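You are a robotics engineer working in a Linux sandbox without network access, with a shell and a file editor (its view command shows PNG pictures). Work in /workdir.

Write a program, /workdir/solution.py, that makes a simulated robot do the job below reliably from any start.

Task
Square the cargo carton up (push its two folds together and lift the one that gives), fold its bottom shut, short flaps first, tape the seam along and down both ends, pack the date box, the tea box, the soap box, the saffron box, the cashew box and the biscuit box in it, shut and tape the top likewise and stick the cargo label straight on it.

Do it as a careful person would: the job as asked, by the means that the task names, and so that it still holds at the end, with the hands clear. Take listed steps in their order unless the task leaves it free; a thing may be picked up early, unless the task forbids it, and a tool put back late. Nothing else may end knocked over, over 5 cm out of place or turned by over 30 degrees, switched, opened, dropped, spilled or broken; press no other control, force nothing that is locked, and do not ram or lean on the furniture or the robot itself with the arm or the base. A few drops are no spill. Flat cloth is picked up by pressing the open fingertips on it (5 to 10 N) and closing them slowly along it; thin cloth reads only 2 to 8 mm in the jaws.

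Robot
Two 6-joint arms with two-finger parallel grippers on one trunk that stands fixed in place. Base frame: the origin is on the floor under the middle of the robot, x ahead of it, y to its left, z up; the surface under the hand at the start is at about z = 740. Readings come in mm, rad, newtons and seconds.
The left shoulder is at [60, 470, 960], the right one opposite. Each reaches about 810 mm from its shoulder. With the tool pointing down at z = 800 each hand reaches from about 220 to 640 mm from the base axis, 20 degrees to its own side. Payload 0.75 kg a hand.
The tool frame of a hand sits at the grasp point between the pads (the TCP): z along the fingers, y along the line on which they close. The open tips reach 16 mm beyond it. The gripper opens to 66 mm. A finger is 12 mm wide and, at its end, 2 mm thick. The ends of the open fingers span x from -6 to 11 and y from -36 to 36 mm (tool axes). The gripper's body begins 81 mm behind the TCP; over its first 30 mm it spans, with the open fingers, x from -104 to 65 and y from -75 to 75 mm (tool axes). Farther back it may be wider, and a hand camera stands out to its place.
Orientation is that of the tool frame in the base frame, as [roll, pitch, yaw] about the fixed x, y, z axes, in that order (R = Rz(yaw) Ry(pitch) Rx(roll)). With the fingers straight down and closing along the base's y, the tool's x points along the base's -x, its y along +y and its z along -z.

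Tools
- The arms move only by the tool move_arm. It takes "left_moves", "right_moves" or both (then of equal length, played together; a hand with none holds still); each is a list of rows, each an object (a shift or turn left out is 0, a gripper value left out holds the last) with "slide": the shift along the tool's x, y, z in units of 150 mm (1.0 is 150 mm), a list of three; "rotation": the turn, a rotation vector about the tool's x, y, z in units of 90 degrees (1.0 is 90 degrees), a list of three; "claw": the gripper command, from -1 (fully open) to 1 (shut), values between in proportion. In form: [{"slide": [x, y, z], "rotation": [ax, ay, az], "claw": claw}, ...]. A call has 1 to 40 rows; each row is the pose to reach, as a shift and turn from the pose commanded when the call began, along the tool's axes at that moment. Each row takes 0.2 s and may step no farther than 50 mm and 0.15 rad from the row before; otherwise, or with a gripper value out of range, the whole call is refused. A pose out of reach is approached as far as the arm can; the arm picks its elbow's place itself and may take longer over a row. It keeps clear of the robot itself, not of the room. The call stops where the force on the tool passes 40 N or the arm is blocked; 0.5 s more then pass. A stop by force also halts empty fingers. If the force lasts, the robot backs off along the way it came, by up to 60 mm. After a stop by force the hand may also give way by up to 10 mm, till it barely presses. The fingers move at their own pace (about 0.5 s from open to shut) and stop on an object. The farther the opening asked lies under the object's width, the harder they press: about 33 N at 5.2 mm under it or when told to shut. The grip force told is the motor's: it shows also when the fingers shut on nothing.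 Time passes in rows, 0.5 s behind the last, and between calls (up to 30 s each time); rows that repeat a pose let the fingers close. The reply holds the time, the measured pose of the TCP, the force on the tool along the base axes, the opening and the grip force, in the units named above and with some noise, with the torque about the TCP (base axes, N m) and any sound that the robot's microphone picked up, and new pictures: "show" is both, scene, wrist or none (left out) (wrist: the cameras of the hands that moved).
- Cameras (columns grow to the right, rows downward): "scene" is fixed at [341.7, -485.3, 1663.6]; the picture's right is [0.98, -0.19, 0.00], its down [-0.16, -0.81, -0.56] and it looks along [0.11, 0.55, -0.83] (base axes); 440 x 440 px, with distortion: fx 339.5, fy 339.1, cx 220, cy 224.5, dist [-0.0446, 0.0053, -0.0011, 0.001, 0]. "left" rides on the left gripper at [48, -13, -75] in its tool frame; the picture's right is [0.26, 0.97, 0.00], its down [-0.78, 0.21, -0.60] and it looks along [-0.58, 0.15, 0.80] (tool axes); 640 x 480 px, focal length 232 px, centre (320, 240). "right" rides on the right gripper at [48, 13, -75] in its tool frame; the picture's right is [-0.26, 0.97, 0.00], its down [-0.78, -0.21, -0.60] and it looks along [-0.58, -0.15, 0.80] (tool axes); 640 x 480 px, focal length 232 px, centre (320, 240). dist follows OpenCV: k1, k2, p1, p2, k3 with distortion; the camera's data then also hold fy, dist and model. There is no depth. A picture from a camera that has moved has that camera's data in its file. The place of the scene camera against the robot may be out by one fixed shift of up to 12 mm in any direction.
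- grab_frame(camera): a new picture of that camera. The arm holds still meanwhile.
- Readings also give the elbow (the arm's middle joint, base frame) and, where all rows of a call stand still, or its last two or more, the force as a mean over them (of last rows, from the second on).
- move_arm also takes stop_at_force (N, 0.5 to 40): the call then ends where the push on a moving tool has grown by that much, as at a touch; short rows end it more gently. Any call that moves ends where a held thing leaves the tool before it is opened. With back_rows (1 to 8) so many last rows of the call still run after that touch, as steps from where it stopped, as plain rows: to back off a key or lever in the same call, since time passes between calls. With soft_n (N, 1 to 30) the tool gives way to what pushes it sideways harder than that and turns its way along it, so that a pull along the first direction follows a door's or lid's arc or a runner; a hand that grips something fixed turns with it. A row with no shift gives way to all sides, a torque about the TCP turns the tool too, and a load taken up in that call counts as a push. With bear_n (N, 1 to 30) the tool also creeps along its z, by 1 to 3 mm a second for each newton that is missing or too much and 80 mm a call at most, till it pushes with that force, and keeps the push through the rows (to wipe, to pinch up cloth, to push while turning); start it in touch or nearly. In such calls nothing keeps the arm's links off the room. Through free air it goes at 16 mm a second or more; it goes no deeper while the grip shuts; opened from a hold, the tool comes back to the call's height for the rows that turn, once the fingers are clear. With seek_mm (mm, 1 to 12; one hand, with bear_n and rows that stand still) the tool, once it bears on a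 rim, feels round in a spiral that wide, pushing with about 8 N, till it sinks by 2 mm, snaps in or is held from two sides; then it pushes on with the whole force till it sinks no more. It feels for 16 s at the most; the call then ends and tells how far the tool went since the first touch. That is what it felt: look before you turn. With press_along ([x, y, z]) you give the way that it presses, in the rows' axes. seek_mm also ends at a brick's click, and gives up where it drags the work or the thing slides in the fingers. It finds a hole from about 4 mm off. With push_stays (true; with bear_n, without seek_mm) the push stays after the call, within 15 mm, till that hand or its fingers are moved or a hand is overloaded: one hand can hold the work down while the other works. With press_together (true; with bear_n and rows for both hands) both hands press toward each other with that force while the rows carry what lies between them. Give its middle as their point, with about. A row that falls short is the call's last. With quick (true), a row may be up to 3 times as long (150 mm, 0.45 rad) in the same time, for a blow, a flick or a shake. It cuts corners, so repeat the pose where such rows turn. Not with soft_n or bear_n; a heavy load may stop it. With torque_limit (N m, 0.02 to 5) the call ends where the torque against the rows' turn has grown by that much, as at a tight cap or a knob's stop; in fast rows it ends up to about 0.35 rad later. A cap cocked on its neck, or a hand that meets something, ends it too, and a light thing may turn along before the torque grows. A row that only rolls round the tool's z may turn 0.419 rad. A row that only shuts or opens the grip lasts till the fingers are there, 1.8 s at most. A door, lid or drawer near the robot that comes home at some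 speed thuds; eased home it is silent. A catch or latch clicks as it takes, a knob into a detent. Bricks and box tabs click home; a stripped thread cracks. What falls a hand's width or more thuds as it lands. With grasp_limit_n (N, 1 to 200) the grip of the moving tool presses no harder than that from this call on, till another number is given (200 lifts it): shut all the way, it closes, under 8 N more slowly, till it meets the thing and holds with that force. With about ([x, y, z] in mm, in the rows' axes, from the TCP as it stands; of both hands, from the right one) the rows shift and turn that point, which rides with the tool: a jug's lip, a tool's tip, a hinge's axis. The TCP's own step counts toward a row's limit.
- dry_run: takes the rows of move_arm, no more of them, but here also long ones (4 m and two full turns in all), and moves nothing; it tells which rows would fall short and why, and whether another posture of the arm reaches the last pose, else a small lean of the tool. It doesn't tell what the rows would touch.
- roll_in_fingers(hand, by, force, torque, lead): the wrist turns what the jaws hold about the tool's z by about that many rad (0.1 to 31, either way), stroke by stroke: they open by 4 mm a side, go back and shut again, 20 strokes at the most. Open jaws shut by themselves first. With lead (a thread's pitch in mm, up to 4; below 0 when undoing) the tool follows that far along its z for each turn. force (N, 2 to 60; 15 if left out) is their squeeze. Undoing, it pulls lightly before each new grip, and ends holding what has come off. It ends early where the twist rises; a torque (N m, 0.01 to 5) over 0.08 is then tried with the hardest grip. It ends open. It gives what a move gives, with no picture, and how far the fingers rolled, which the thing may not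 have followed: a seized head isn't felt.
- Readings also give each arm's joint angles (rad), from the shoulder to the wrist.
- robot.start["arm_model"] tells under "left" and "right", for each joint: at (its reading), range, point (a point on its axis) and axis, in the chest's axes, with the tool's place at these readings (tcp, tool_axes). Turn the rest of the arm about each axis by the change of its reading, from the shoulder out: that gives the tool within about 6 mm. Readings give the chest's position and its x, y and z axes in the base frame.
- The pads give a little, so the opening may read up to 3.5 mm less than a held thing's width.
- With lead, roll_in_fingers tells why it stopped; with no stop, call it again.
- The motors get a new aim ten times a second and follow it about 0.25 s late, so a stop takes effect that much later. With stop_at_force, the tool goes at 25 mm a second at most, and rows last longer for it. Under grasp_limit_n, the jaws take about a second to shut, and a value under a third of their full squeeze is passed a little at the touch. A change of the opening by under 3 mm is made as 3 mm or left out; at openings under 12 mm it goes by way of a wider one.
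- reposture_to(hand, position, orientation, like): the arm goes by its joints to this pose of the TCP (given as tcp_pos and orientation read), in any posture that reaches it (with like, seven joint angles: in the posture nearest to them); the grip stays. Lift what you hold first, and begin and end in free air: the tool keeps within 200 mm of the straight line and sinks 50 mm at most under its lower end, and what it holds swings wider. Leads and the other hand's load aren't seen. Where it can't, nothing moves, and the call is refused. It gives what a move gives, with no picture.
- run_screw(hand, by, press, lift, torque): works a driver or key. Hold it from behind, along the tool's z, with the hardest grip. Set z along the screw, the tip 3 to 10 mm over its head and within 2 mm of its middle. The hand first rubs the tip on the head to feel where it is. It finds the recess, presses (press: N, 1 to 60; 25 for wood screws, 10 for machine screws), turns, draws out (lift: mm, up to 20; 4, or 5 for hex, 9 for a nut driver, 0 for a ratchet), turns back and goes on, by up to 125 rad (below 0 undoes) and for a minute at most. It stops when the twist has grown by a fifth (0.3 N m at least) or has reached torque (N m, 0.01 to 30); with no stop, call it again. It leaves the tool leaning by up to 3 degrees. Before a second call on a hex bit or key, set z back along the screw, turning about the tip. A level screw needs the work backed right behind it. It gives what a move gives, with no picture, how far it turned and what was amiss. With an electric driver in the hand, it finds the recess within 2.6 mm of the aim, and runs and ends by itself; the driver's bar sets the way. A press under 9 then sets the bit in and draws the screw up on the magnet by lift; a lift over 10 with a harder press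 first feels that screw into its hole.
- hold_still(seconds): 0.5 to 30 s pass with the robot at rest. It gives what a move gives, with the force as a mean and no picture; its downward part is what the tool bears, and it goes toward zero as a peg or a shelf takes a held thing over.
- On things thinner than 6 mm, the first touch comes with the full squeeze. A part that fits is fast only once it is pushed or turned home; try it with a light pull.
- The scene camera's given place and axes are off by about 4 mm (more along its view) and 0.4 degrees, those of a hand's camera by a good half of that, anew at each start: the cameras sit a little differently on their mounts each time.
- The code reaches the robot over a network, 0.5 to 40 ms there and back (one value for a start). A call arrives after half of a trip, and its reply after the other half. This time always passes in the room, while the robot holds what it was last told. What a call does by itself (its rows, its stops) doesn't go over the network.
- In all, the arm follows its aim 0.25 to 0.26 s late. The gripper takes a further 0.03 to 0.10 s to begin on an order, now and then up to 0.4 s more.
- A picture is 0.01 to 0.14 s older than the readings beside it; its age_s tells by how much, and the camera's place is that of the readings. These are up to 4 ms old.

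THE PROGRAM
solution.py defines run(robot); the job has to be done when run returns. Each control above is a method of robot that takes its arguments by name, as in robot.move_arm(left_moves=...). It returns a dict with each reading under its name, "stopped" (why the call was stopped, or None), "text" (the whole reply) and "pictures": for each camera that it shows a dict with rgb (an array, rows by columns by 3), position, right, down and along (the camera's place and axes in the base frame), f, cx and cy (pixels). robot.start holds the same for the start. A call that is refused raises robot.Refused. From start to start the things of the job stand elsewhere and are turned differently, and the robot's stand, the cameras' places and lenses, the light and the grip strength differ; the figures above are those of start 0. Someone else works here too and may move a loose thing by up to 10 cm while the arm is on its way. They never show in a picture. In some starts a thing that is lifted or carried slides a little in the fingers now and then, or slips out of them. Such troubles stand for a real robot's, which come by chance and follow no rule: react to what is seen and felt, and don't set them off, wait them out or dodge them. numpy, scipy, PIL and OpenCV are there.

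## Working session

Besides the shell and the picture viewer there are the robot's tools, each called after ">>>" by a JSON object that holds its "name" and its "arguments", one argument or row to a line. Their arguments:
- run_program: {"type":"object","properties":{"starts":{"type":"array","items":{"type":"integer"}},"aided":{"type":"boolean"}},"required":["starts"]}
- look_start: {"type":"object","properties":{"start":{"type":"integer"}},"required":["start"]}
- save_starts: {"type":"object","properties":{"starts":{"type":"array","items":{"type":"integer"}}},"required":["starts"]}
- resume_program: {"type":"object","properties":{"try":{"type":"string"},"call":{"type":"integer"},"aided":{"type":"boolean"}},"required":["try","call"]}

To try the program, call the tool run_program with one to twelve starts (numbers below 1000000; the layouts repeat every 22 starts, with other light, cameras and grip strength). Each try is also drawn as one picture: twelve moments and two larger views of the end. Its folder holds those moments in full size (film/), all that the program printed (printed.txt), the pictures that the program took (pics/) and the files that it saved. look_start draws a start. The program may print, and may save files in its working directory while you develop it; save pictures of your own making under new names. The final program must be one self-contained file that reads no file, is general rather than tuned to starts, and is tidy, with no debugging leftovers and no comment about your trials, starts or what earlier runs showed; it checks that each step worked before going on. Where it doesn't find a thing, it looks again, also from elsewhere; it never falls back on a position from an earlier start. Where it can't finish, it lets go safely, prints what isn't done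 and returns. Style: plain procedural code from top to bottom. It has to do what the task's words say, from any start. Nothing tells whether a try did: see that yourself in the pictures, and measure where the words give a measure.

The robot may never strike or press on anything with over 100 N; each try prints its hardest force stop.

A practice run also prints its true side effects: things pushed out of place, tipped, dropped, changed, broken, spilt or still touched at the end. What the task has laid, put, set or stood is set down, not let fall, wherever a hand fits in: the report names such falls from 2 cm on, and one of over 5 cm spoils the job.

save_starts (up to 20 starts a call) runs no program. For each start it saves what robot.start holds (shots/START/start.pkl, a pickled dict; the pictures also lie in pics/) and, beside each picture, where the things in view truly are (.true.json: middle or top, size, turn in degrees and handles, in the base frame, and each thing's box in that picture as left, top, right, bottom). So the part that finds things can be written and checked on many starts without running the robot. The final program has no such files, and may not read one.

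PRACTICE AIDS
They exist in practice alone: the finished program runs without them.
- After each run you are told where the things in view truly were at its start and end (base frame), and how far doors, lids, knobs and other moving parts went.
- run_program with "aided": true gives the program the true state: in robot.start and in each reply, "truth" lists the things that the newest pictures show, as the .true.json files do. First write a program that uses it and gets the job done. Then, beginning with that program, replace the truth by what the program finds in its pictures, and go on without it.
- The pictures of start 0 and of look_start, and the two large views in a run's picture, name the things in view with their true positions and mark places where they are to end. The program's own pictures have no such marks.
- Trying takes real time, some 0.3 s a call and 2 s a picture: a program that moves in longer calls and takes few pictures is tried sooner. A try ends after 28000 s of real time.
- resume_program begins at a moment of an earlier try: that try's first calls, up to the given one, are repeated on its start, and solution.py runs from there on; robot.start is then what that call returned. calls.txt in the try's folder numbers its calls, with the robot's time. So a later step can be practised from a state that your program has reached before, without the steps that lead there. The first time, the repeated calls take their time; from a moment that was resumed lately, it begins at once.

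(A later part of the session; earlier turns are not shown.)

View /workdir/m1.png

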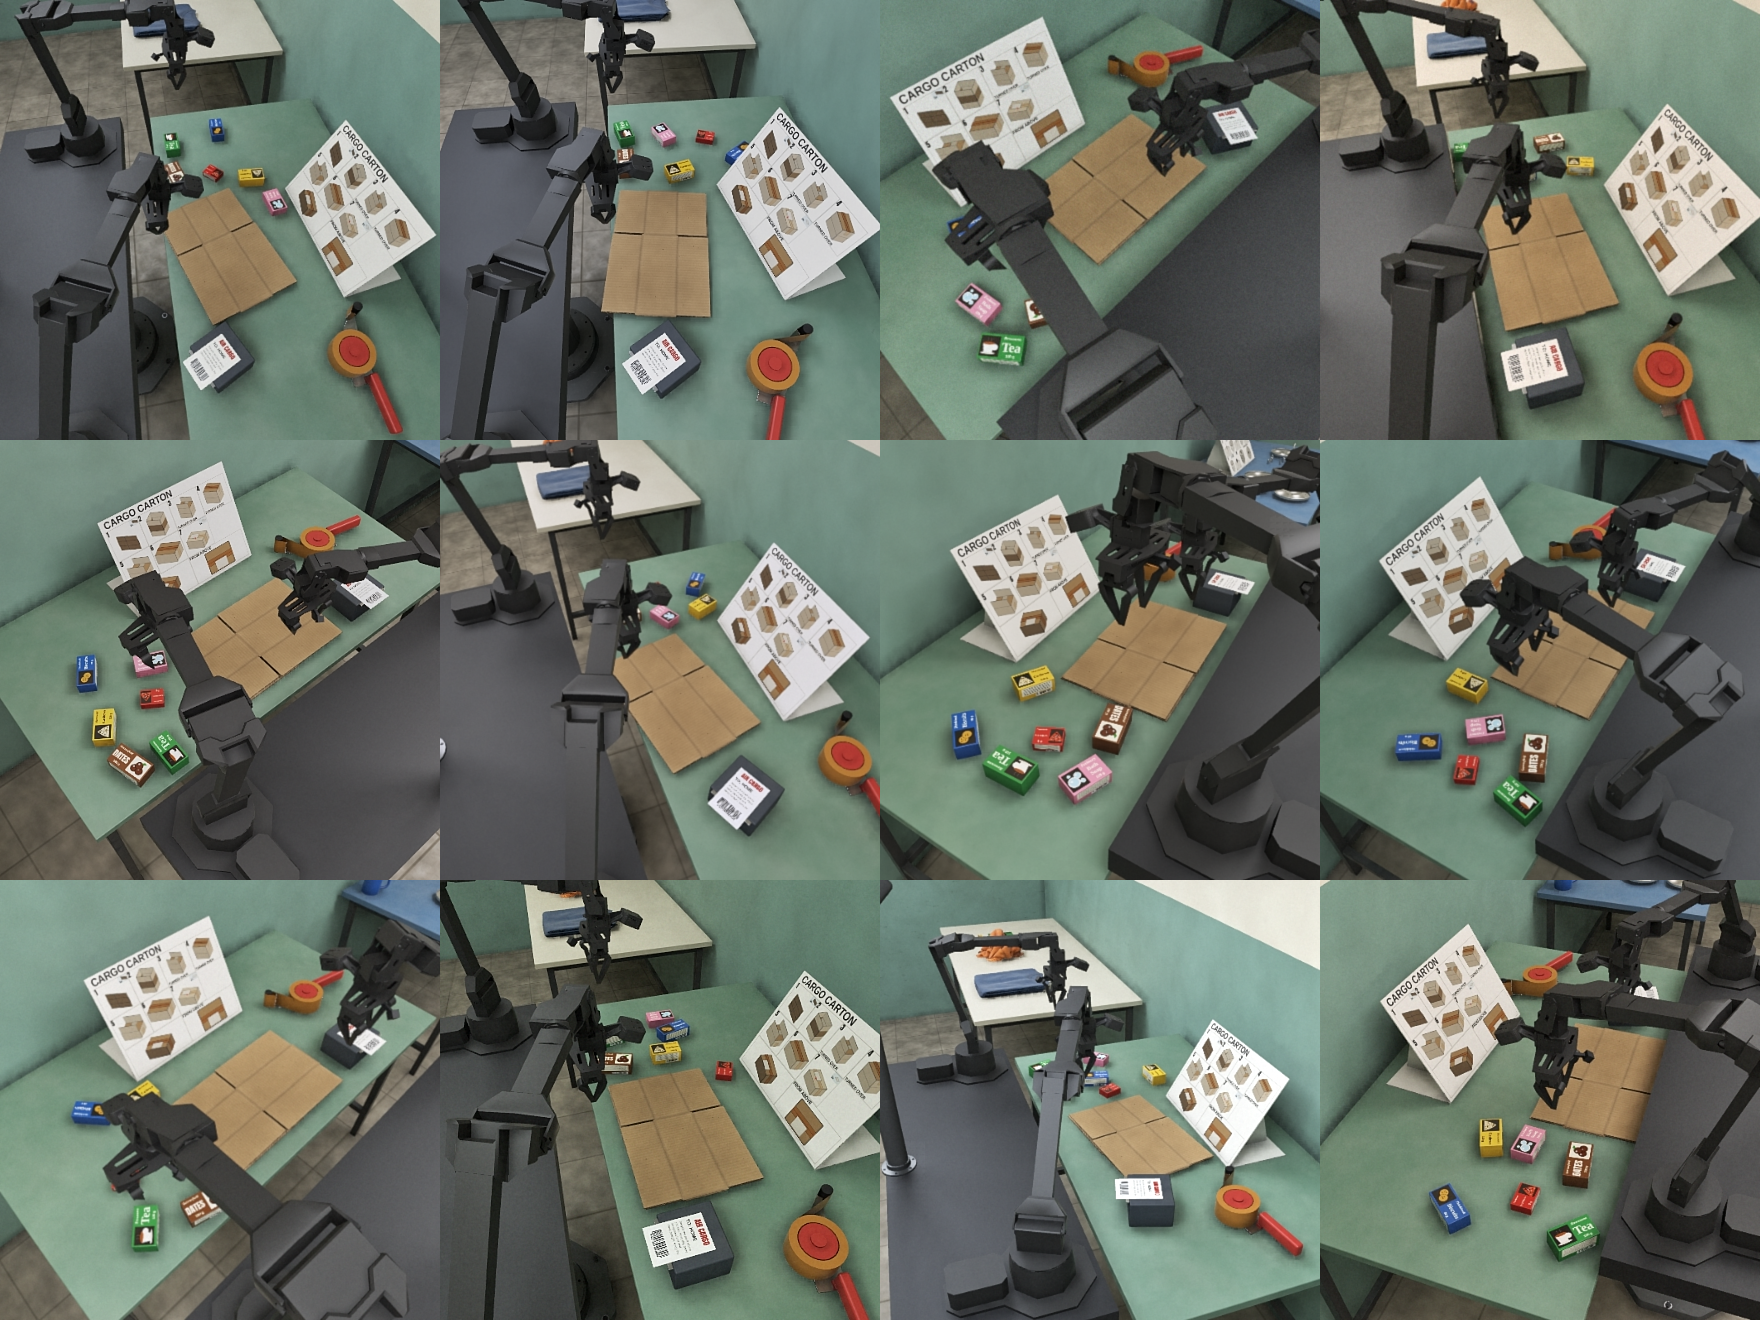

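```bash
cd /workdir; python3 -c "
import json,glob,pickle
seen={}
for f in sorted(glob.glob('shots/*/pics/*.true.json')):
    for x in json.load(open(f))['things']:
        if x['name'] not in seen:
            seen[x['name']]=1; print(f,x)
for i in range(20):
    d=pickle.load(open(f'shots/{i}/start.pkl','rb'))
    print(i,d['left_tcp_pos'],d['right_tcp_pos'],d['pictures']['scene']['position'],d['pictures']['scene']['f'],d['pictures']['scene']['rgb'].shape,d['pictures']['left']['f'],d['pictures']['right']['f'],d['chest position'], d['pictures']['scene'].get('model'), d['pictures']['left'].get('dist'))
"
```

```text
shots/0/pics/000_left.true.json {'name': 'cargo carton', 'centre': [427.0, 107.0, 742.0], 'size': [240.0, 101.0, 4.0], 'yaw': -73.0, 'tilt': 0, 'foot_top_z': [740.0, 743.0], 'box': [118, 0, 163, 102]}
shots/0/pics/000_left.true.json {'name': 'date box', 'centre': [347.0, 339.0, 758.0], 'size': [100.0, 55.0, 36.0], 'yaw': -76.0, 'tilt': 0, 'foot_top_z': [740.0, 776.0], 'box': [181, 5, 280, 68]}
shots/0/pics/000_left.true.json {'name': 'cargo carton inside', 'top': [385.0, 94.0, 828.0], 'size': [228.0, 158.0], 'yaw': -73.0}
shots/0/pics/000_left.true.json {'name': 'tea box', 'centre': [352.0, 494.0, 760.0], 'size': [90.0, 52.0, 40.0], 'yaw': -90.0, 'tilt': 0, 'foot_top_z': [740.0, 780.0], 'box': [317, 47, 395, 113]}
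shots/0/pics/000_left.true.json {'name': 'soap box', 'centre': [657.0, 161.0, 755.0], 'size': [85.0, 52.0, 30.0], 'yaw': 98.0, 'tilt': 0, 'foot_top_z': [740.0, 770.0]}
shots/0/pics/000_left.true.json {'name': 'saffron box', 'centre': [480.0, 331.0, 751.0], 'size': [60.0, 45.0, 22.0], 'yaw': -47.0, 'tilt': 0, 'foot_top_z': [740.0, 762.0], 'box': [202, 121, 254, 169]}
shots/0/pics/000_left.true.json {'name': 'cashew box', 'centre': [605.0, 279.0, 759.0], 'size': [85.0, 50.0, 38.0], 'yaw': 175.0, 'tilt': 0, 'foot_top_z': [740.0, 778.0]}
shots/0/pics/000_left.true.json {'name': 'biscuit box', 'centre': [533.0, 547.0, 757.0], 'size': [95.0, 48.0, 35.0], 'yaw': 87.0, 'tilt': 0, 'foot_top_z': [740.0, 775.0], 'box': [320, 182, 379, 224]}
shots/0/pics/000_left.true.json {'name': 'cargo label', 'centre': [360.0, -310.0, 815.0], 'size': [76.0, 114.0, 0.0], 'yaw': -65.0, 'tilt': 0, 'foot_top_z': [814.0, 816.0]}
shots/0/pics/000_left.true.json {'name': 'cargo carton front bottom flap', 'centre': [338.0, 80.0, 742.0], 'handles': [[293.0, 107.0, 742.0]], 'moves': 'turns', 'axis': [-0.29, 0.96, 0.0], 'pivot': [379.0, 92.0, 742.0], 'now': 0.0, 'shut_open': [90.0, 0.0]}
shots/0/pics/000_left.true.json {'name': 'cargo carton left bottom flap', 'centre': [331.0, 115.0, 749.0], 'handles': [[306.0, 78.0, 750.0]], 'moves': 'turns', 'axis': [0.29, -0.96, 0.03], 'pivot': [372.0, 127.0, 749.0], 'now': 0.0, 'shut_open': [90.0, 0.0], 'box': [0, 0, 119, 10]}
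shots/0/pics/000_left.true.json {'name': 'cargo carton back bottom flap', 'centre': [387.0, -83.0, 752.0], 'handles': [[365.0, -130.0, 752.0]], 'moves': 'turns', 'axis': [0.29, -0.96, 0.0], 'pivot': [429.0, -70.0, 752.0], 'now': 0.0, 'shut_open': [90.0, 0.0]}
shots/0/pics/000_left.true.json {'name': 'cargo carton left wall', 'centre': [417.0, 141.0, 749.0], 'moves': 'turns', 'axis': [-0.96, -0.29, 0.0], 'pivot': [442.0, 60.0, 750.0], 'now': 2.0, 'shut_open': [90.0, 0.0], 'box': [0, 3, 161, 107]}
shots/0/pics/000_left.true.json {'name': 'cargo carton back wall', 'centre': [477.0, -55.0, 752.0], 'moves': 'turns', 'axis': [-0.96, -0.29, 0.0], 'pivot': [512.0, -170.0, 750.0], 'now': 178.0, 'shut_open': [90.0, 0.0], 'box': [0, 62, 36, 112]}
shots/0/pics/000_left.true.json {'name': 'cargo carton left top flap', 'centre': [503.0, 167.0, 749.0], 'handles': [[536.0, 177.0, 749.0]], 'moves': 'turns', 'axis': [-0.29, 0.96, -0.03], 'pivot': [462.0, 154.0, 749.0], 'now': 0.0, 'shut_open': [90.0, 0.0], 'box': [35, 98, 183, 168]}
shots/0/pics/000_left.true.json {'name': 'cargo carton front top flap', 'centre': [517.0, 135.0, 742.0], 'handles': [[550.0, 145.0, 742.0]], 'moves': 'turns', 'axis': [0.29, -0.96, 0.0], 'pivot': [476.0, 122.0, 742.0], 'now': 0.0, 'shut_open': [90.0, 0.0], 'box': [35, 102, 185, 169]}
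shots/1/pics/000_left.true.json {'name': 'cargo carton right bottom flap', 'centre': [310.0, -69.0, 745.0], 'handles': [[280.0, -37.0, 744.0]], 'moves': 'turns', 'axis': [0.15, 0.99, -0.03], 'pivot': [353.0, -75.0, 745.0], 'now': -0.0, 'shut_open': [90.0, 0.0]}
shots/1/pics/000_left.true.json {'name': 'cargo carton right wall', 'centre': [399.0, -83.0, 745.0], 'moves': 'turns', 'axis': [-0.99, 0.15, 0.0], 'pivot': [412.0, 2.0, 743.0], 'now': 2.0, 'shut_open': [90.0, 0.0]}
shots/10/pics/000_left.true.json {'name': 'label feeder', 'centre': [381.0, -267.0, 777.0], 'size': [120.0, 118.0, 75.0], 'yaw': -108.0, 'tilt': 0, 'foot_top_z': [740.0, 815.0]}
shots/11/pics/000_left.true.json {'name': 'cargo carton back top flap', 'centre': [406.0, -57.0, 752.0], 'handles': [[441.0, -56.0, 752.0]], 'moves': 'turns', 'axis': [-0.01, 1.0, 0.0], 'pivot': [363.0, -57.0, 752.0], 'now': 0.0, 'shut_open': [90.0, 0.0], 'box': [0, 58, 42, 142]}
0 [393.4, 436.0, 1068.8] [285.4, 22.7, 948.5] [ 341.7 -485.3 1663.6] 339.5 (440, 440, 3) 232.3 232.3 [0.1, -0.1, 960.0] radial None
1 [320.8, 417.8, 1024.9] [283.7, 35.1, 947.9] [ 365.2 -496.4 1622.1] 358.7 (440, 440, 3) 232.3 232.3 [-0.0, -0.1, 960.1] radial None
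2 [294.1, 412.4, 1074.5] [285.6, 19.4, 949.4] [ -10.8  537.5 1647. ] 427.7 (440, 440, 3) 232.3 232.3 [0.0, 0.1, 959.8] radial None
3 [326.4, 363.8, 1004.6] [287.0, 2.7, 948.5] [ 203.2 -537.3 1527.9] 367.7 (440, 440, 3) 232.3 232.3 [0.0, -0.1, 959.8] radial None
4 [354.3, 385.1, 1051.6] [284.4, 30.8, 948.1] [-205.   686.3 1943.5] 528.7 (440, 440, 3) 232.3 232.3 [0.1, -0.1, 960.0] radial None
5 [325.6, 397.4, 1070.6] [284.3, 33.2, 979.7] [ 137.3 -570.1 1606.3] 385.5 (440, 440, 3) 232.3 232.3 [0.2, 0.1, 960.0] radial None
6 [278.4, 352.2, 1070.1] [283.5, 36.9, 947.8] [  32.4  873.6 1439.3] 437.1 (440, 440, 3) 232.3 232.3 [0.1, -0.1, 960.1] radial None
7 [317.4, 401.7, 1055.3] [283.3, 37.4, 948.1] [ -54.7  984.5 1819.7] 567.6 (440, 440, 3) 232.3 232.3 [-0.1, 0.1, 959.7] radial None
8 [350.2, 459.6, 987.0] [288.0, -11.4, 1075.3] [  59.3  599.  1646.2] 410.1 (440, 440, 3) 232.3 232.3 [-0.2, 0.0, 959.9] radial None
9 [353.9, 343.0, 1040.0] [284.4, 31.0, 948.3] [ 251.6 -576.8 1497.4] 400.3 (440, 440, 3) 232.3 232.3 [-0.1, -0.0, 960.0] radial None
10 [331.5, 429.0, 1058.1] [287.0, 2.2, 1039.2] [  -90.2 -1269.6  1747.2] 567.6 (440, 440, 3) 232.3 232.3 [-0.0, -0.1, 960.0] radial None
11 [328.2, 387.9, 998.8] [286.4, 6.6, 948.3] [  96.1 1159.1 1723.2] 567.6 (440, 440, 3) 232.3 232.3 [-0.1, -0.0, 959.9] radial None
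12 [339.9, 467.3, 995.1] [284.5, 29.7, 947.9] [ 194.8 -612.2 1515.1] 367.1 (440, 440, 3) 232.3 232.3 [-0.0, 0.2, 960.1] radial None
13 [284.1, 407.6, 1076.7] [285.8, 12.2, 948.1] [ 136.2 1208.6 1550.7] 567.6 (440, 440, 3) 232.3 232.3 [0.1, 0.1, 959.8] radial None
14 [394.5, 396.0, 1008.8] [284.5, 31.0, 949.4] [  42.6 1540.3 1788.1] 567.6 (440, 440, 3) 232.3 232.3 [-0.1, -0.1, 960.1] radial None
15 [355.0, 460.7, 1061.3] [285.9, 10.1, 948.1] [  -2.   874.5 1945.2] 567.6 (440, 440, 3) 232.3 232.3 [-0.0, -0.0, 959.9] radial None
16 [311.9, 349.5, 1006.4] [350.4, -19.0, 973.5] [  11.5 -458.8 1636.3] 393.7 (440, 440, 3) 232.3 232.3 [-0.0, -0.2, 960.1] radial None
17 [329.4, 413.5, 1059.9] [285.5, 22.4, 974.4] [ 153.8 -394.9 1616.9] 362.8 (440, 440, 3) 232.3 232.3 [-0.1, -0.0, 960.2] radial None
18 [355.4, 359.6, 1004.7] [287.0, 5.9, 994.5] [  29.6  580.6 1644.5] 412.6 (440, 440, 3) 232.3 232.3 [-0.2, 0.1, 959.9] radial None
19 [364.4, 380.2, 1064.0] [286.7, -2.5, 949.3] [   98.5 -1322.1  1821.4] 567.6 (440, 440, 3) 232.3 232.3 [0.1, -0.2, 960.0] radial None
```

View /workdir/m2.png

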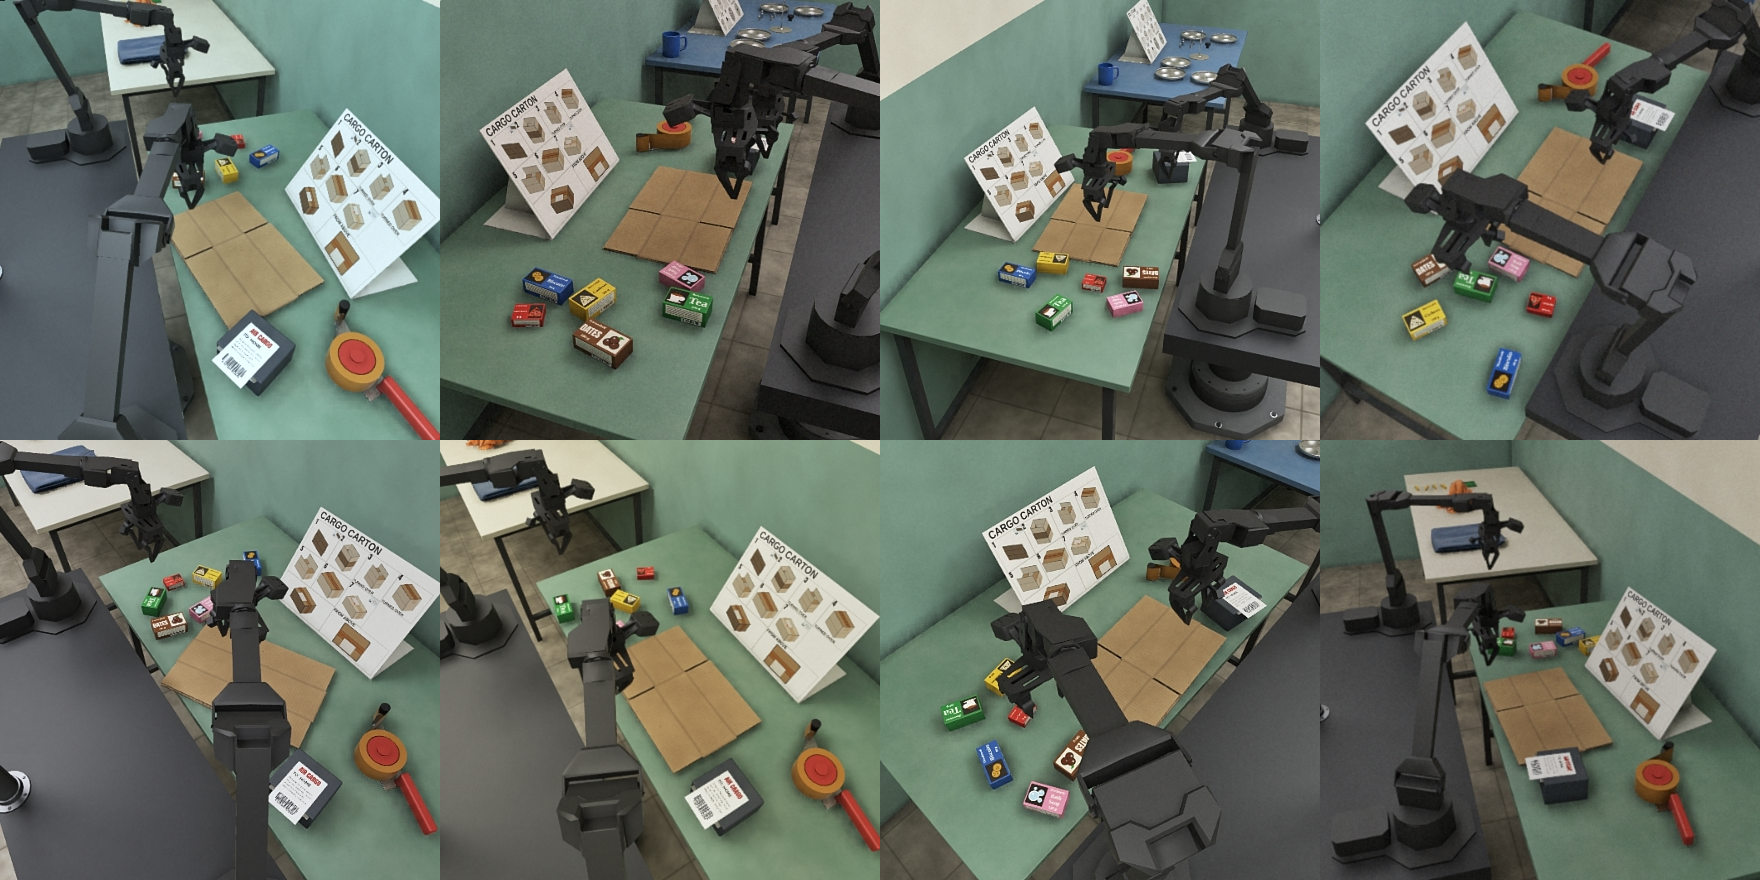

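```bash
mkdir -p /workdir/dev; cd /workdir; cat > dev/lib0.py <<'EOF'
import numpy as np, math
from scipy.spatial.transform import Rotation as Rot
from PIL import Image
S = {}
def rpy(o): return Rot.from_euler('xyz', o).as_matrix()
def unit(v):
    v=np.asarray(v,float); return v/np.linalg.norm(v)
def frame(z, x):
    z=unit(z); x=np.asarray(x,float); x=unit(x-z*(x@z)); return np.column_stack([x,np.cross(z,x),z])
DOWN=frame([0,0,-1],[-1,0,0])
def init(robot):
    S['robot']=robot; S['last']=robot.start
    S['cmd']={h:(np.array(robot.start[h+'_tcp_pos'],float), rpy(robot.start[h+'_orientation'])) for h in('left','right')}
def pose(h):
    r=S['last']; return np.array(r[h+'_tcp_pos'],float), rpy(r[h+'_orientation'])
def go(h,p,R,claw=None,step=30,turn=0.12,**kw):
    p0,R0=S['cmd'][h]; p=np.array(p,float)
    rv=Rot.from_matrix(R0.T@R).as_rotvec(); d=R0.T@(p-p0)
    n=max(1,int(math.ceil(max(np.linalg.norm(d)/step,np.linalg.norm(rv)/turn))))
    if n>38:
        go(h,(p+p0)/2,R0@Rot.from_rotvec(rv/2).as_matrix(),claw,step,turn); return go(h,p,R,claw,step,turn,**kw)
    rows=[]
    for i in range(1,n+1):
        r={'slide':list(d*i/n/150),'rotation':list(rv*i/n/(math.pi/2))}
        if claw is not None: r['claw']=claw
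        rows.append(r)
    S['last']=S['robot'].move_arm(**{h+'_moves':rows},**kw)
    S['cmd'][h]=(p,R)
    return S['last']
EOF
cat dev/lib0.py > solution.py; cat >> solution.py <<'EOF'
def run(robot):
    init(robot)
    print(robot.dry_run(right_moves=[{'slide':[0,0,0]}]))
    print(robot.dry_run(right_moves=[{'slide':[-5,0,0]}]))
    r=go('right',[500,0,1020],frame([1,0,-0.1],[0,0,-1]),show='both'); print(r['text']); print(r.keys()); print(r.get('truth'))
    r=go('right',[600,0,950],frame([1,0,0.1],[0,0,-1]),show='wrist'); print(r['text'])
    r=go('right',[560,-50,1000],frame([0.3,0,-1],[-1,0,0]),show='wrist'); print(r['text'])
    r=go('right',[600,-300,950],frame([-0.5,0,-1],[-1,0,0]),show='wrist'); print(r['text'])
    r=go('right',[600,-320,880],frame([-0.0,0,-1],[-1,0,0]),show='wrist'); print(r['text'])
    r=go('right',[520,-350,860],frame([0.3,0,-1],[-1,0,0]),show='wrist'); print(r['text'])
    r=go('right',[330,-310,900],frame([-0.3,0,-1],[-1,0,0]),show='wrist'); print(r['text'])
    r=robot.grab_frame(camera='scene'); print(r.keys(), r['text'])
EOF
```

```text
(no output)
```

>>> {"name": "run_program", "arguments": {
  "starts": [0],
  "aided": true
}}

```text
start 0: the program ran to its end; ended at 14 s after 10 calls; force stops 0; side effects: parcel label feed is still touched; picture: runs/003_start0/film.png
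truly, at the start (base frame, mm): cargo carton middle [427.0, 107.0, 742.0], turned -73.0 degrees; date box middle [347.0, 339.0, 758.0], turned -76.0 degrees; cargo carton inside top [385.0, 94.0, 828.0], turned -73.0 degrees; tea box middle [352.0, 494.0, 760.0], turned -90.0 degrees; soap box middle [657.0, 161.0, 755.0], turned 98.0 degrees; saffron box middle [480.0, 331.0, 751.0], turned -47.0 degrees; cashew box middle [605.0, 279.0, 759.0], turned 175.0 degrees; biscuit box middle [533.0, 547.0, 757.0], turned 87.0 degrees; cargo label middle [360.0, -310.0, 815.0], turned -65.0 degrees; cargo carton front bottom flap middle [338.0, 80.0, 742.0], turned to 0.0 degrees (shut 90.0, open 0.0); cargo carton left bottom flap middle [331.0, 115.0, 749.0], turned to 0.0 degrees (shut 90.0, open 0.0); cargo carton back bottom flap middle [387.0, -83.0, 752.0], turned to 0.0 degrees (shut 90.0, open 0.0); cargo carton left wall middle [417.0, 141.0, 749.0], turned to 2.0 degrees (shut 90.0, open 0.0); cargo carton back wall middle [477.0, -55.0, 752.0], turned to 178.0 degrees (shut 90.0, open 0.0); cargo carton left top flap middle [503.0, 167.0, 749.0], turned to 0.0 degrees (shut 90.0, open 0.0); cargo carton front top flap middle [517.0, 135.0, 742.0], turned to 0.0 degrees (shut 90.0, open 0.0)
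truly, at the end (base frame, mm): cargo carton middle [427.0, 107.0, 742.0], turned -73.0 degrees; date box middle [347.0, 339.0, 758.0], turned -76.0 degrees; cargo carton inside top [385.0, 94.0, 828.0], turned -73.0 degrees; tea box middle [352.0, 494.0, 760.0], turned -90.0 degrees; soap box middle [657.0, 161.0, 755.0], turned 98.0 degrees; saffron box middle [480.0, 331.0, 751.0], turned -47.0 degrees; cashew box middle [605.0, 279.0, 759.0], turned 175.0 degrees; biscuit box middle [533.0, 547.0, 757.0], turned 87.0 degrees; cargo label middle [335.0, -313.0, 815.0], turned -54.0 degrees; label feeder middle [356.0, -297.0, 777.0], turned -54.0 degrees; cargo carton back bottom flap middle [387.0, -83.0, 752.0], turned to 0.0 degrees (shut 90.0, open 0.0); cargo carton back wall middle [477.0, -55.0, 752.0], turned to 178.0 degrees (shut 90.0, open 0.0); cargo carton back top flap middle [567.0, -28.0, 752.0], turned to 0.0 degrees (shut 90.0, open 0.0); red tape gun middle [720.0, -388.0, 769.0], turned 92.0 degrees; cargo carton front bottom flap middle [338.0, 80.0, 742.0], turned to 0.0 degrees (shut 90.0, open 0.0); cargo carton left bottom flap middle [331.0, 115.0, 749.0], turned to 0.0 degrees (shut 90.0, open 0.0)
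truly, parts that move: cargo carton front bottom flap turns from 90 (shut) to 0 (open) degrees: 0 at the start, 0 to 0 on the way, 0 at the end; cargo carton left bottom flap turns from 90 (shut) to 0 (open) degrees: 0 at the start, 0 to 0 on the way, 0 at the end; cargo carton back bottom flap turns from 90 (shut) to 0 (open) degrees: 0 at the start, 0 to 0 on the way, 0 at the end; cargo carton left wall turns from 90 (shut) to 0 (open) degrees: 2 at the start, 2 to 2 on the way, 2 at the end; cargo carton back wall turns from 90 (shut) to 0 (open) degrees: 178 at the start, 178 to 178 on the way, 178 at the end; cargo carton left top flap turns from 90 (shut) to 0 (open) degrees: 0 at the start, 0 to 0 on the way, 0 at the end; cargo carton front top flap turns from 90 (shut) to 0 (open) degrees: 0 at the start, 0 to 0 on the way, 0 at the end; cargo carton back top flap turns from 90 (shut) to 0 (open) degrees: 0 at the start, 0 to 0 on the way, 0 at the end
ool's z of: [2.443, -3.491]
chest position: [0.1, -0.1, 960.0]
chest axes: [[1.0, 0.0, 0.0], [0.0, 1.0, 0.0], [0.0, 0.0, 1.0]]
clock: 10.4
left_tcp_pos: [393.2, 436.1, 1069.0]
left_orientation: [3.138, -0.019, 3.14]
left_wrist_force: [0.0, 0.4, 0.1]
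left_moment: [0.02, 0.0, 0.03]
left_finger_gap: 66.0
left_finger_force: 0.1
left_joint angles: [0.101, -0.068, 0.0, 1.621, 0.0, 1.609, 0.099]
left_elbow: [99.0, 465.9, 1263.1]
right_tcp_pos: [646.5, -215.9, 894.0]
right_orientation: [3.135, 0.644, 3.13]
right_wrist_force: [5.1, 2.9, -0.3]
right_moment: [0.0, 0.03, 0.06]
right_finger_gap: 66.0
right_finger_force: 0.0
right_joint angles: [0.499, 0.733, 0.0, 1.14, -0.442, 0.737, 0.757]
right_elbow: [274.9, -352.9, 1142.9]
right joints allow a turn about the tool's z of: [2.269, -3.84]
chest position: [0.1, -0.1, 960.0]
chest axes: [[1.0, 0.0, 0.0], [0.0, 1.0, 0.0], [0.0, 0.0, 1.0]]
clock: 11.6
left_tcp_pos: [393.2, 436.1, 1069.0]
left_orientation: [3.138, -0.019, 3.14]
left_wrist_force: [-0.9, 0.1, -0.2]
left_moment: [0.01, -0.06, 0.01]
left_finger_gap: 66.0
left_finger_force: 0.1
left_joint angles: [0.101, -0.068, 0.0, 1.621, 0.0, 1.609, 0.099]
left_elbow: [99.0, 465.9, 1263.1]
right_tcp_pos: [599.0, -245.0, 835.9]
right_orientation: [3.105, 0.948, 3.103]
right_wrist_force: [2.1, 1.2, -1.7]
right_moment: [0.04, 0.04, 0.04]
right_finger_gap: 66.0
right_finger_force: 0.2
right_joint angles: [0.536, 0.641, 0.0, 1.719, -1.777, 0.433, 2.152]
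right_elbow: [254.9, -354.1, 1165.0]
right joints allow a turn about the tool's z of: [0.873, -5.236]
chest position: [0.1, -0.1, 960.0]
chest axes: [[1.0, 0.0, 0.0], [0.0, 1.0, 0.0], [0.0, 0.0, 1.0]]
clock: 13.5
left_tcp_pos: [393.2, 436.1, 1069.0]
left_orientation: [3.138, -0.019, 3.14]
left_wrist_force: [-0.9, -0.5, 0.0]
left_moment: [0.02, 0.0, -0.01]
left_finger_gap: 66.0
left_finger_force: 0.0
left_joint angles: [0.101, -0.068, 0.0, 1.621, 0.0, 1.609, 0.099]
left_elbow: [99.0, 465.9, 1263.1]
right_tcp_pos: [454.9, -202.1, 776.9]
right_orientation: [3.1, 0.452, -3.133]
right_wrist_force: [19.3, 4.9, 5.0]
right_moment: [-0.48, 0.9, 0.91]
right_finger_gap: 65.3
right_finger_force: 0.0
right_joint angles: [0.698, 0.55, 0.0, 1.885, -0.672, 0.403, 1.264]
right_elbow: [219.0, -335.8, 1185.1]
right joints allow a turn about the tool's z of: [1.745, -4.363]
chest position: [0.4, 0.0, 960.0]
chest axes: [[1.0, 0.0, -0.0004], [0.0, 1.0, -0.0002], [0.0004, 0.0002, 1.0]]
dict_keys(['stopped', 'text', 'taken', 'truth', 'pictures']) taken
```

```bash
cd /workdir; ls runs/003_start0 runs/003_start0/*/; grep -v "^left_\|^chest" runs/003_start0/printed.txt | cut -c1-900 | head -50; cat runs/003_start0/calls.txt
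```

```text
runs/003_start0:
calls.txt
film
film.png
pics
printed.txt
solution.py

runs/003_start0/film/:
00_0s.png
01_0s.png
02_3s.png
03_3s.png
04_3s.png
05_9s.png
06_9s.png
07_14s.png
08_14s.png
09_14s.png
10_14s.png
11_14s.png

runs/003_start0/pics/:
000_left.json
000_left.png
000_right.json
000_right.png
000_scene.json
000_scene.png
003_right.json
003_right.png
003_scene.json
003_scene.png
004_right.json
004_right.png
005_right.json
005_right.png
006_right.json
006_right.png
008_right.json
008_right.png
009_right.json
009_right.png
010_right.json
010_right.png
011_scene.json
011_scene.png
{'stopped': None, 'text': 'every row is in reach', 'every row is in reach': '', 'truth': [{'name': 'cargo carton', 'centre': [427.0, 107.0, 742.0], 'size': [240.0, 101.0, 4.0], 'yaw': -73.0, 'tilt': 0, 'foot_top_z': [740.0, 743.0]}, {'name': 'date box', 'centre': [347.0, 339.0, 758.0], 'size': [100.0, 55.0, 36.0], 'yaw': -76.0, 'tilt': 0, 'foot_top_z': [740.0, 776.0]}, {'name': 'cargo carton inside', 'top': [385.0, 94.0, 828.0], 'size': [228.0, 158.0], 'yaw': -73.0}, {'name': 'tea box', 'centre': [352.0, 494.0, 760.0], 'size': [90.0, 52.0, 40.0], 'yaw': -90.0, 'tilt': 0, 'foot_top_z': [740.0, 780.0]}, {'name': 'soap box', 'centre': [657.0, 161.0, 755.0], 'size': [85.0, 52.0, 30.0], 'yaw': 98.0, 'tilt': 0, 'foot_top_z': [740.0, 770.0]}, {'name': 'saffron box', 'centre': [480.0, 331.0, 751.0], 'size': [60.0, 45.0, 22.0], 'yaw': -47.0, 'tilt': 0, 'foot_top_z': [740.0, 762.0]}, {'name': 'cas
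{'stopped': None, 'text': 'right hand would fall short: row 1 (row 1: the arm is stretched; short by 687.0 mm and 0.0 rad; no clear posture reaches the last pose from here)', 'right hand would fall short': 'row 1 (row 1: the arm is stretched; short by 687.0 mm and 0.0 rad; no clear posture reaches the last pose from here)', 'truth': [{'name': 'cargo carton', 'centre': [427.0, 107.0, 742.0], 'size': [240.0, 101.0, 4.0], 'yaw': -73.0, 'tilt': 0, 'foot_top_z': [740.0, 743.0]}, {'name': 'date box', 'centre': [347.0, 339.0, 758.0], 'size': [100.0, 55.0, 36.0], 'yaw': -76.0, 'tilt': 0, 'foot_top_z': [740.0, 776.0]}, {'name': 'cargo carton inside', 'top': [385.0, 94.0, 828.0], 'size': [228.0, 158.0], 'yaw': -73.0}, {'name': 'tea box', 'centre': [352.0, 494.0, 760.0], 'size': [90.0, 52.0, 40.0], 'yaw': -90.0, 'tilt': 0, 'foot_top_z': [740.0, 780.0]}, {'name': 'soap box', 'centre': [657.0, 161.0,
clock: 3.2
right_tcp_pos: [498.5, -0.5, 1023.0]
right_orientation: [3.028, 1.461, 3.028]
right_wrist_force: [-0.4, -2.4, 1.9]
right_moment: [-0.02, 0.04, 0.05]
right_finger_gap: 66.0
right_finger_force: 0.2
right_joint angles: [1.098, 0.728, 0.0, 1.18, -1.623, 1.089, 1.906]
right_elbow: [171.0, -253.1, 1144.1]
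right joints allow a turn about the tool's z of: [1.047, -4.887]
dict_keys(['stopped', 'text', 'clock', 'left_tcp_pos', 'left_orientation', 'left_wrist_force', 'left_moment', 'left_finger_gap', 'left_finger_force', 'left_joint angles', 'left_elbow', 'right_tcp_pos', 'right_orientation', 'right_wrist_force', 'right_moment', 'right_finger_gap', 'right_finger_force', 'right_joint angles', 'right_elbow', "right joints allow a turn about the tool's z of", 'chest position', 'chest axes', 'truth', 'pictures'])
[{'name': 'cargo carton', 'centre': [427.0, 107.0, 742.0], 'size': [240.0, 101.0, 4.0], 'yaw': -73.0, 'tilt': 0, 'foot_top_z': [740.0, 743.0]}, {'name': 'date box', 'centre': [347.0, 339.0, 758.0], 'size': [100.0, 55.0, 36.0], 'yaw': -76.0, 'tilt': 0, 'foot_top_z': [740.0, 776.0]}, {'name': 'cargo carton inside', 'top': [385.0, 94.0, 828.0], 'size': [228.0, 158.0], 'yaw': -73.0}, {'name': 'tea box', 'centre': [352.0, 494.0, 760.0], 'size': [90.0, 52.0, 40.0], 'yaw': -90.0, 'tilt': 0, 'foot_top_z': [740.0, 780.0]}, {'name': 'soap box', 'centre': [657.0, 161.0, 755.0], 'size': [85.0, 52.0, 30.0], 'yaw': 98.0, 'tilt': 0, 'foot_top_z': [740.0, 770.0]}, {'name': 'saffron box', 'centre': [480.0, 331.0, 751.0], 'size': [60.0, 45.0, 22.0], 'yaw': -47.0, 'tilt': 0, 'foot_top_z': [740.0, 762.0]}, {'name': 'cashew box', 'centre': [605.0, 279.0, 759.0], 'size': [85.0, 50.0, 38.0], 'yaw': 175.0, 'til
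clock: 4.9
right_tcp_pos: [600.4, 0.0, 949.7]
right_orientation: [0.05, 1.487, 0.046]
right_wrist_force: [-3.1, -4.8, 1.8]
right_moment: [-0.01, 0.06, -0.03]
right_finger_gap: 66.0
right_finger_force: 0.2
right_joint angles: [0.944, 1.143, 0.0, 0.757, -1.89, 1.021, 2.021]
right_elbow: [234.9, -229.0, 1029.8]
right joints allow a turn about the tool's z of: [1.047, -5.061]
clock: 7.2
right_tcp_pos: [569.9, -35.5, 986.2]
right_orientation: [3.128, 0.689, 3.134]
right_wrist_force: [-2.7, -3.1, 0.1]
right_moment: [0.03, 0.0, -0.05]
right_finger_gap: 66.0
right_finger_force: 0.2
right_joint angles: [0.846, 1.03, 0.0, 0.283, -0.503, 1.353, 0.838]
right_elbow: [250.8, -254.0, 1063.9]
right hand out of reach, approached as far as the arm can: row 9 (row 9: the arm is stretched; short by 3.0 mm and 0.052 rad)
right joints allow a turn about the tool's z of: [2.269, -3.84]
clock: 8.9
right_tcp_pos: [604.5, -196.1, 964.0]
right_orientation: [3.126, 0.209, 3.133]
right_wrist_force: [-3.1, -1.4, 0.1]
right_moment: [0.01, -0.07, -0.02]
right_finger_gap: 66.0
right_finger_force: 0.1
right_joint angles: [0.494, 0.998, 0.0, 0.279, -0.087, 1.674, 0.483]
right_elbow: [309.9, -335.0, 1073.0]
right hand out of reach, approached as far as the arm can: row 6 (row 6: the arm is stretched; short by 9.0 mm and 0.035 rad)
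right joints allow a turn about the tool's z of: [2.443, -3.491]
clock: 10.4
right_tcp_pos: [646.5, -215.9, 894.0]
right_orientation: [3.135, 0.644, 3.13]
right_wrist_force: [5.1, 2.9, -0.3]
1 0.1 s dry_run
2 0.1 s dry_run
3 3.2 s move_arm
4 4.9 s move_arm
5 7.2 s move_arm
6 8.9 s move_arm
7 10.4 s move_arm
8 11.6 s move_arm
9 13.5 s move_arm
10 13.5 s grab_frame
```

View /workdir/runs/003_start0/film.png

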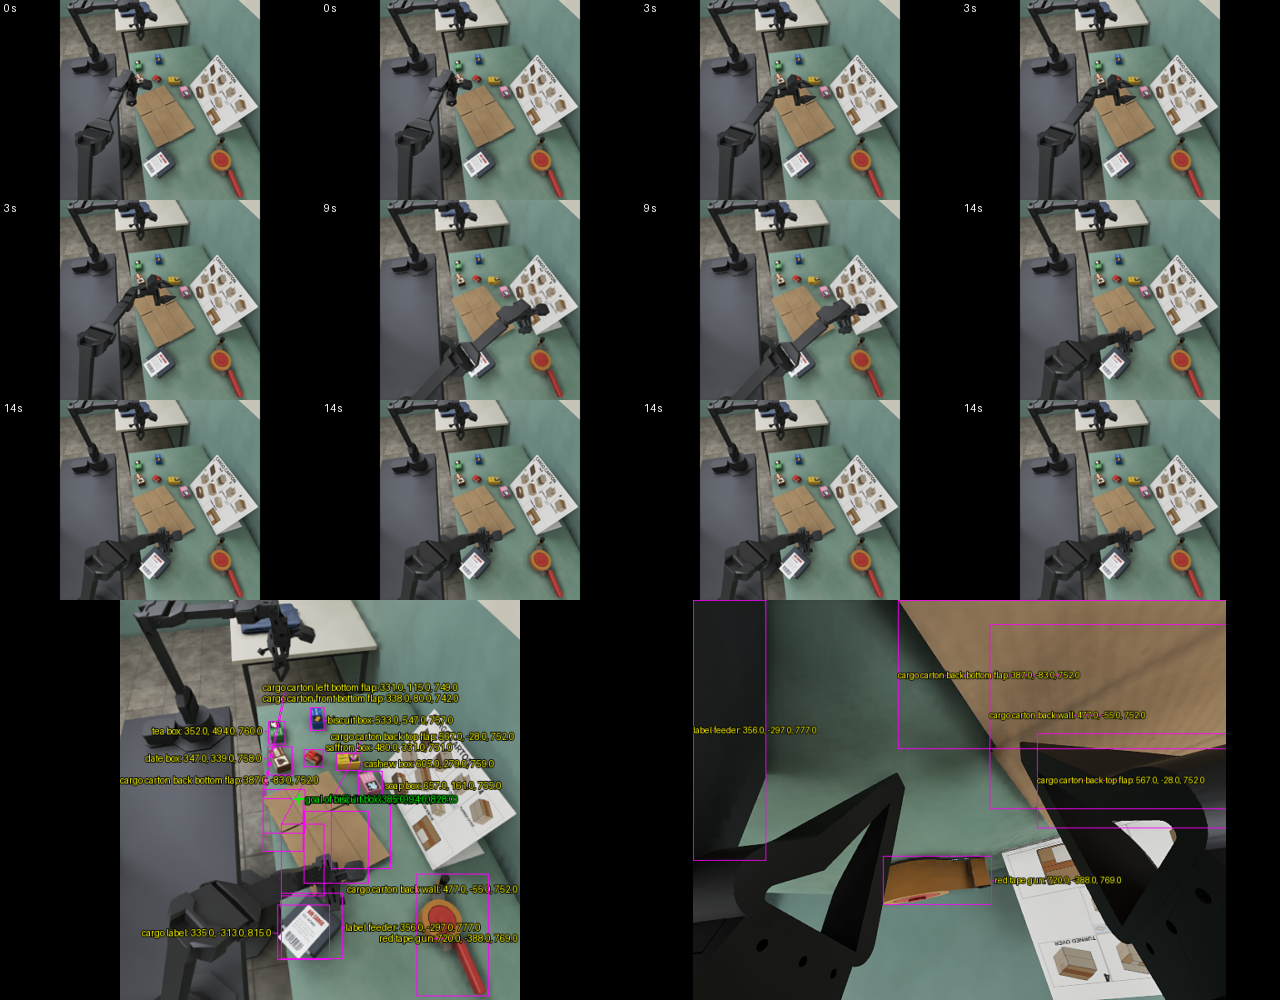

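```bash
cd /workdir; python3 -c "
from PIL import Image
a=Image.open('runs/003_start0/pics/003_right.png').rotate(180);b=Image.open('runs/003_start0/pics/004_right.png').rotate(180)
c=Image.open('runs/003_start0/pics/005_right.png').rotate(180);d=Image.open('runs/003_start0/pics/006_right.png').rotate(180)
W=Image.new('RGB',(1280,960));W.paste(a,(0,0));W.paste(b,(640,0));W.paste(c,(0,480));W.paste(d,(640,480));W.save('v.png')"
```

```text
(no output)
```

View /workdir/v.png

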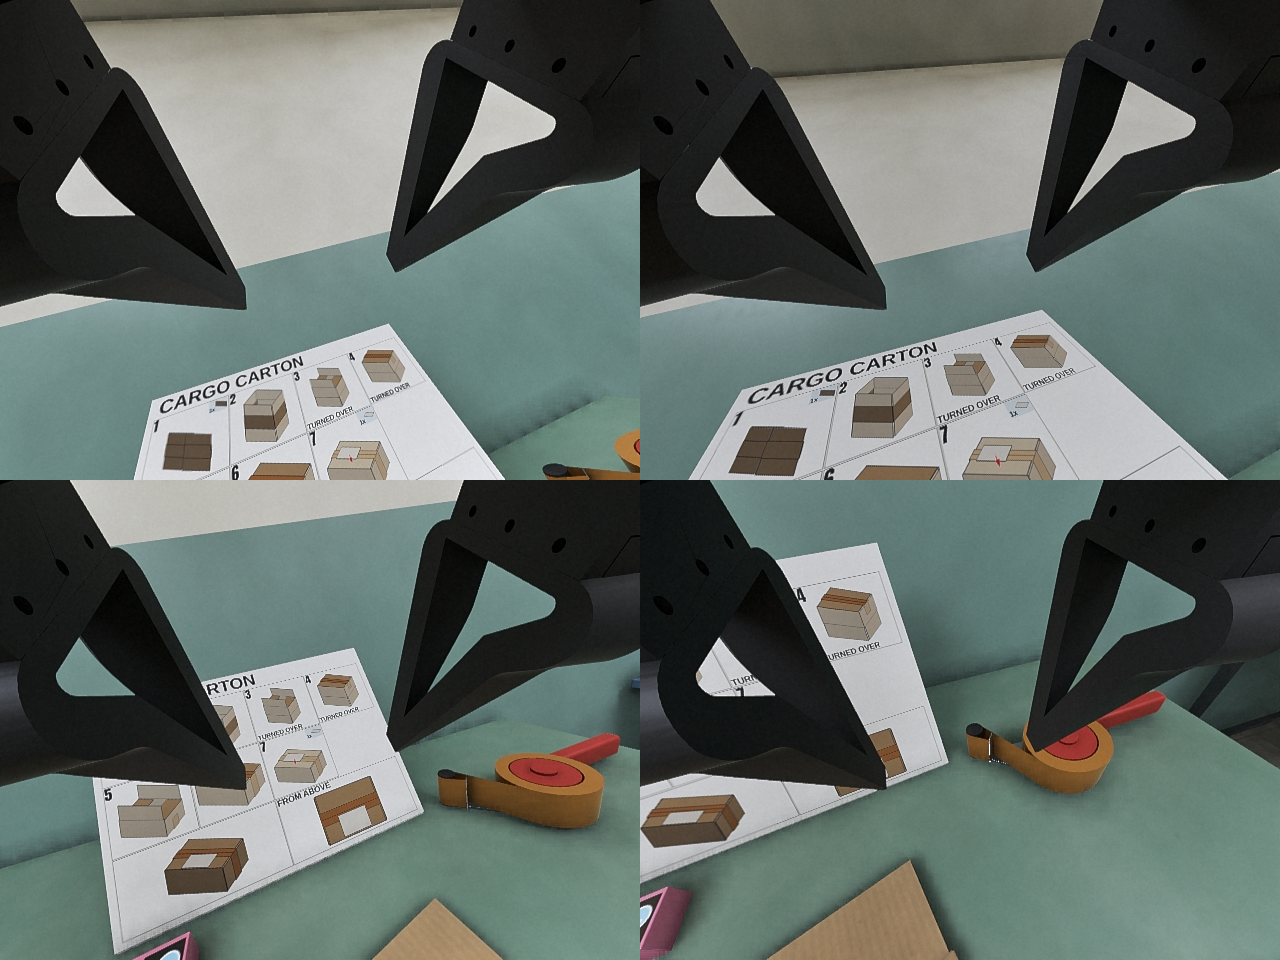

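```bash
cd /workdir; pip list 2>/dev/null | head -30; cat > dev/camerr.py <<'EOF'
import json,pickle,numpy as np,itertools
from scipy.optimize import least_squares
from scipy.spatial.transform import Rotation as Rot
np.set_printoptions(precision=1,suppress=True,linewidth=200)
def corners(t):
    s=np.array(t['size'])/2;R=Rot.from_euler('z',t['yaw'],degrees=True).as_matrix()
    return np.array([np.array(t['centre'])+R@(s*np.array(k)) for k in itertools.product([-1,1],repeat=3)])
for i in range(20):
    d=pickle.load(open(f'shots/{i}/start.pkl','rb'))
    for cam in ['left']:
        c=d['pictures'][cam];T=[t for t in json.load(open(f'shots/{i}/pics/000_{cam}.true.json'))['things'] if 'box' in t and t['name'].endswith(' box')]
        T=[t for t in T if t['box'][0]>1 and t['box'][1]>1 and t['box'][2]<638 and t['box'][3]<478]
        if len(T)<3: continue
        R0=np.column_stack([c['right'],c['down'],c['along']]);tcp=np.array(d[cam+'_tcp_pos'])
        def res(x):
            dR=Rot.from_rotvec(np.radians(x[3:])).as_matrix();R=dR@R0;p=tcp+x[:3]+dR@(c['position']-tcp);o=[]
            for t in T:
                q=(corners(t)-p)@R;uv=q[:,:2]/q[:,2:]*c['f']+[320,240]
                o+=list(np.r_[uv.min(0),uv.max(0)]-t['box'])
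            return np.array(o)
        s=least_squares(res,np.zeros(6));print(i,cam,len(T),'tcp shift',s.x[:3],'rot deg',s.x[3:],'rms %.1f -> %.2f'%(np.sqrt(np.mean(res(np.zeros(6))**2)),np.sqrt(np.mean(s.fun**2))))
EOF
python3 dev/camerr.py
```

```text
0 left 4 tcp shift [ 5.1  3.6 -1.5] rot deg [ 3.  -0.4 -0.6] rms 11.9 -> 0.52
1 left 6 tcp shift [ 4.6 -7.8 13.6] rot deg [4.6 3.3 1.6] rms 12.4 -> 7.59
2 left 6 tcp shift [ 7.2  7.8 15.5] rot deg [-6.9  3.6  1. ] rms 13.7 -> 2.56
3 left 5 tcp shift [ 2.7  3.3 -3.6] rot deg [0.3 1.9 1.3] rms 6.4 -> 0.43
4 left 6 tcp shift [0.6 0.5 0.7] rot deg [-1.9  2.3  0.9] rms 7.6 -> 0.42
5 left 6 tcp shift [4.7 6.  9.3] rot deg [0.2 1.7 0.9] rms 4.2 -> 1.10
6 left 6 tcp shift [5.5 1.8 5.4] rot deg [ 3.3 -1.3 -1.4] rms 10.3 -> 0.45
7 left 6 tcp shift [ 4.4 -5.1 -3.4] rot deg [-2.1 -2.9 -0.1] rms 12.9 -> 0.36
8 left 6 tcp shift [ 8.8 31.8 -1.8] rot deg [-3.3 -0.2 -4.7] rms 11.0 -> 7.37
9 left 6 tcp shift [-7.6 -3.7  5.4] rot deg [-2.4  0.7  2.4] rms 7.1 -> 2.49
10 left 6 tcp shift [2.1 6.2 5.4] rot deg [-2.1  1.2 -0.8] rms 4.4 -> 2.19
11 left 6 tcp shift [-4.8  4.4  0.6] rot deg [ 1.1 -1.6  1.3] rms 7.0 -> 3.20
12 left 5 tcp shift [ 7.8 18.3 16.6] rot deg [-2.4  1.3  0.8] rms 8.7 -> 5.95
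13 left 6 tcp shift [-0.5  4.4  7. ] rot deg [-2.2  2.1  5.5] rms 7.9 -> 0.70
14 left 4 tcp shift [ 14.8 -20.    9.7] rot deg [ 5.1  3.2 -1.2] rms 4.1 -> 2.26
15 left 5 tcp shift [-0.2  0.   0.7] rot deg [-1.   0.8 -0.5] rms 3.9 -> 0.38
16 left 6 tcp shift [-0.5 -6.5  5.3] rot deg [-1.7  0.1  2. ] rms 5.5 -> 0.73
17 left 6 tcp shift [1.4 4.  0.9] rot deg [4.3 0.3 0.4] rms 11.8 -> 0.33
18 left 6 tcp shift [ 4.8  8.3 -2. ] rot deg [ 5.9 -0.4 -3.7] rms 17.6 -> 0.43
19 left 6 tcp shift [ 2.3  4.8 -3.1] rot deg [ 2.9  0.1 -1.5] rms 7.2 -> 0.86
```

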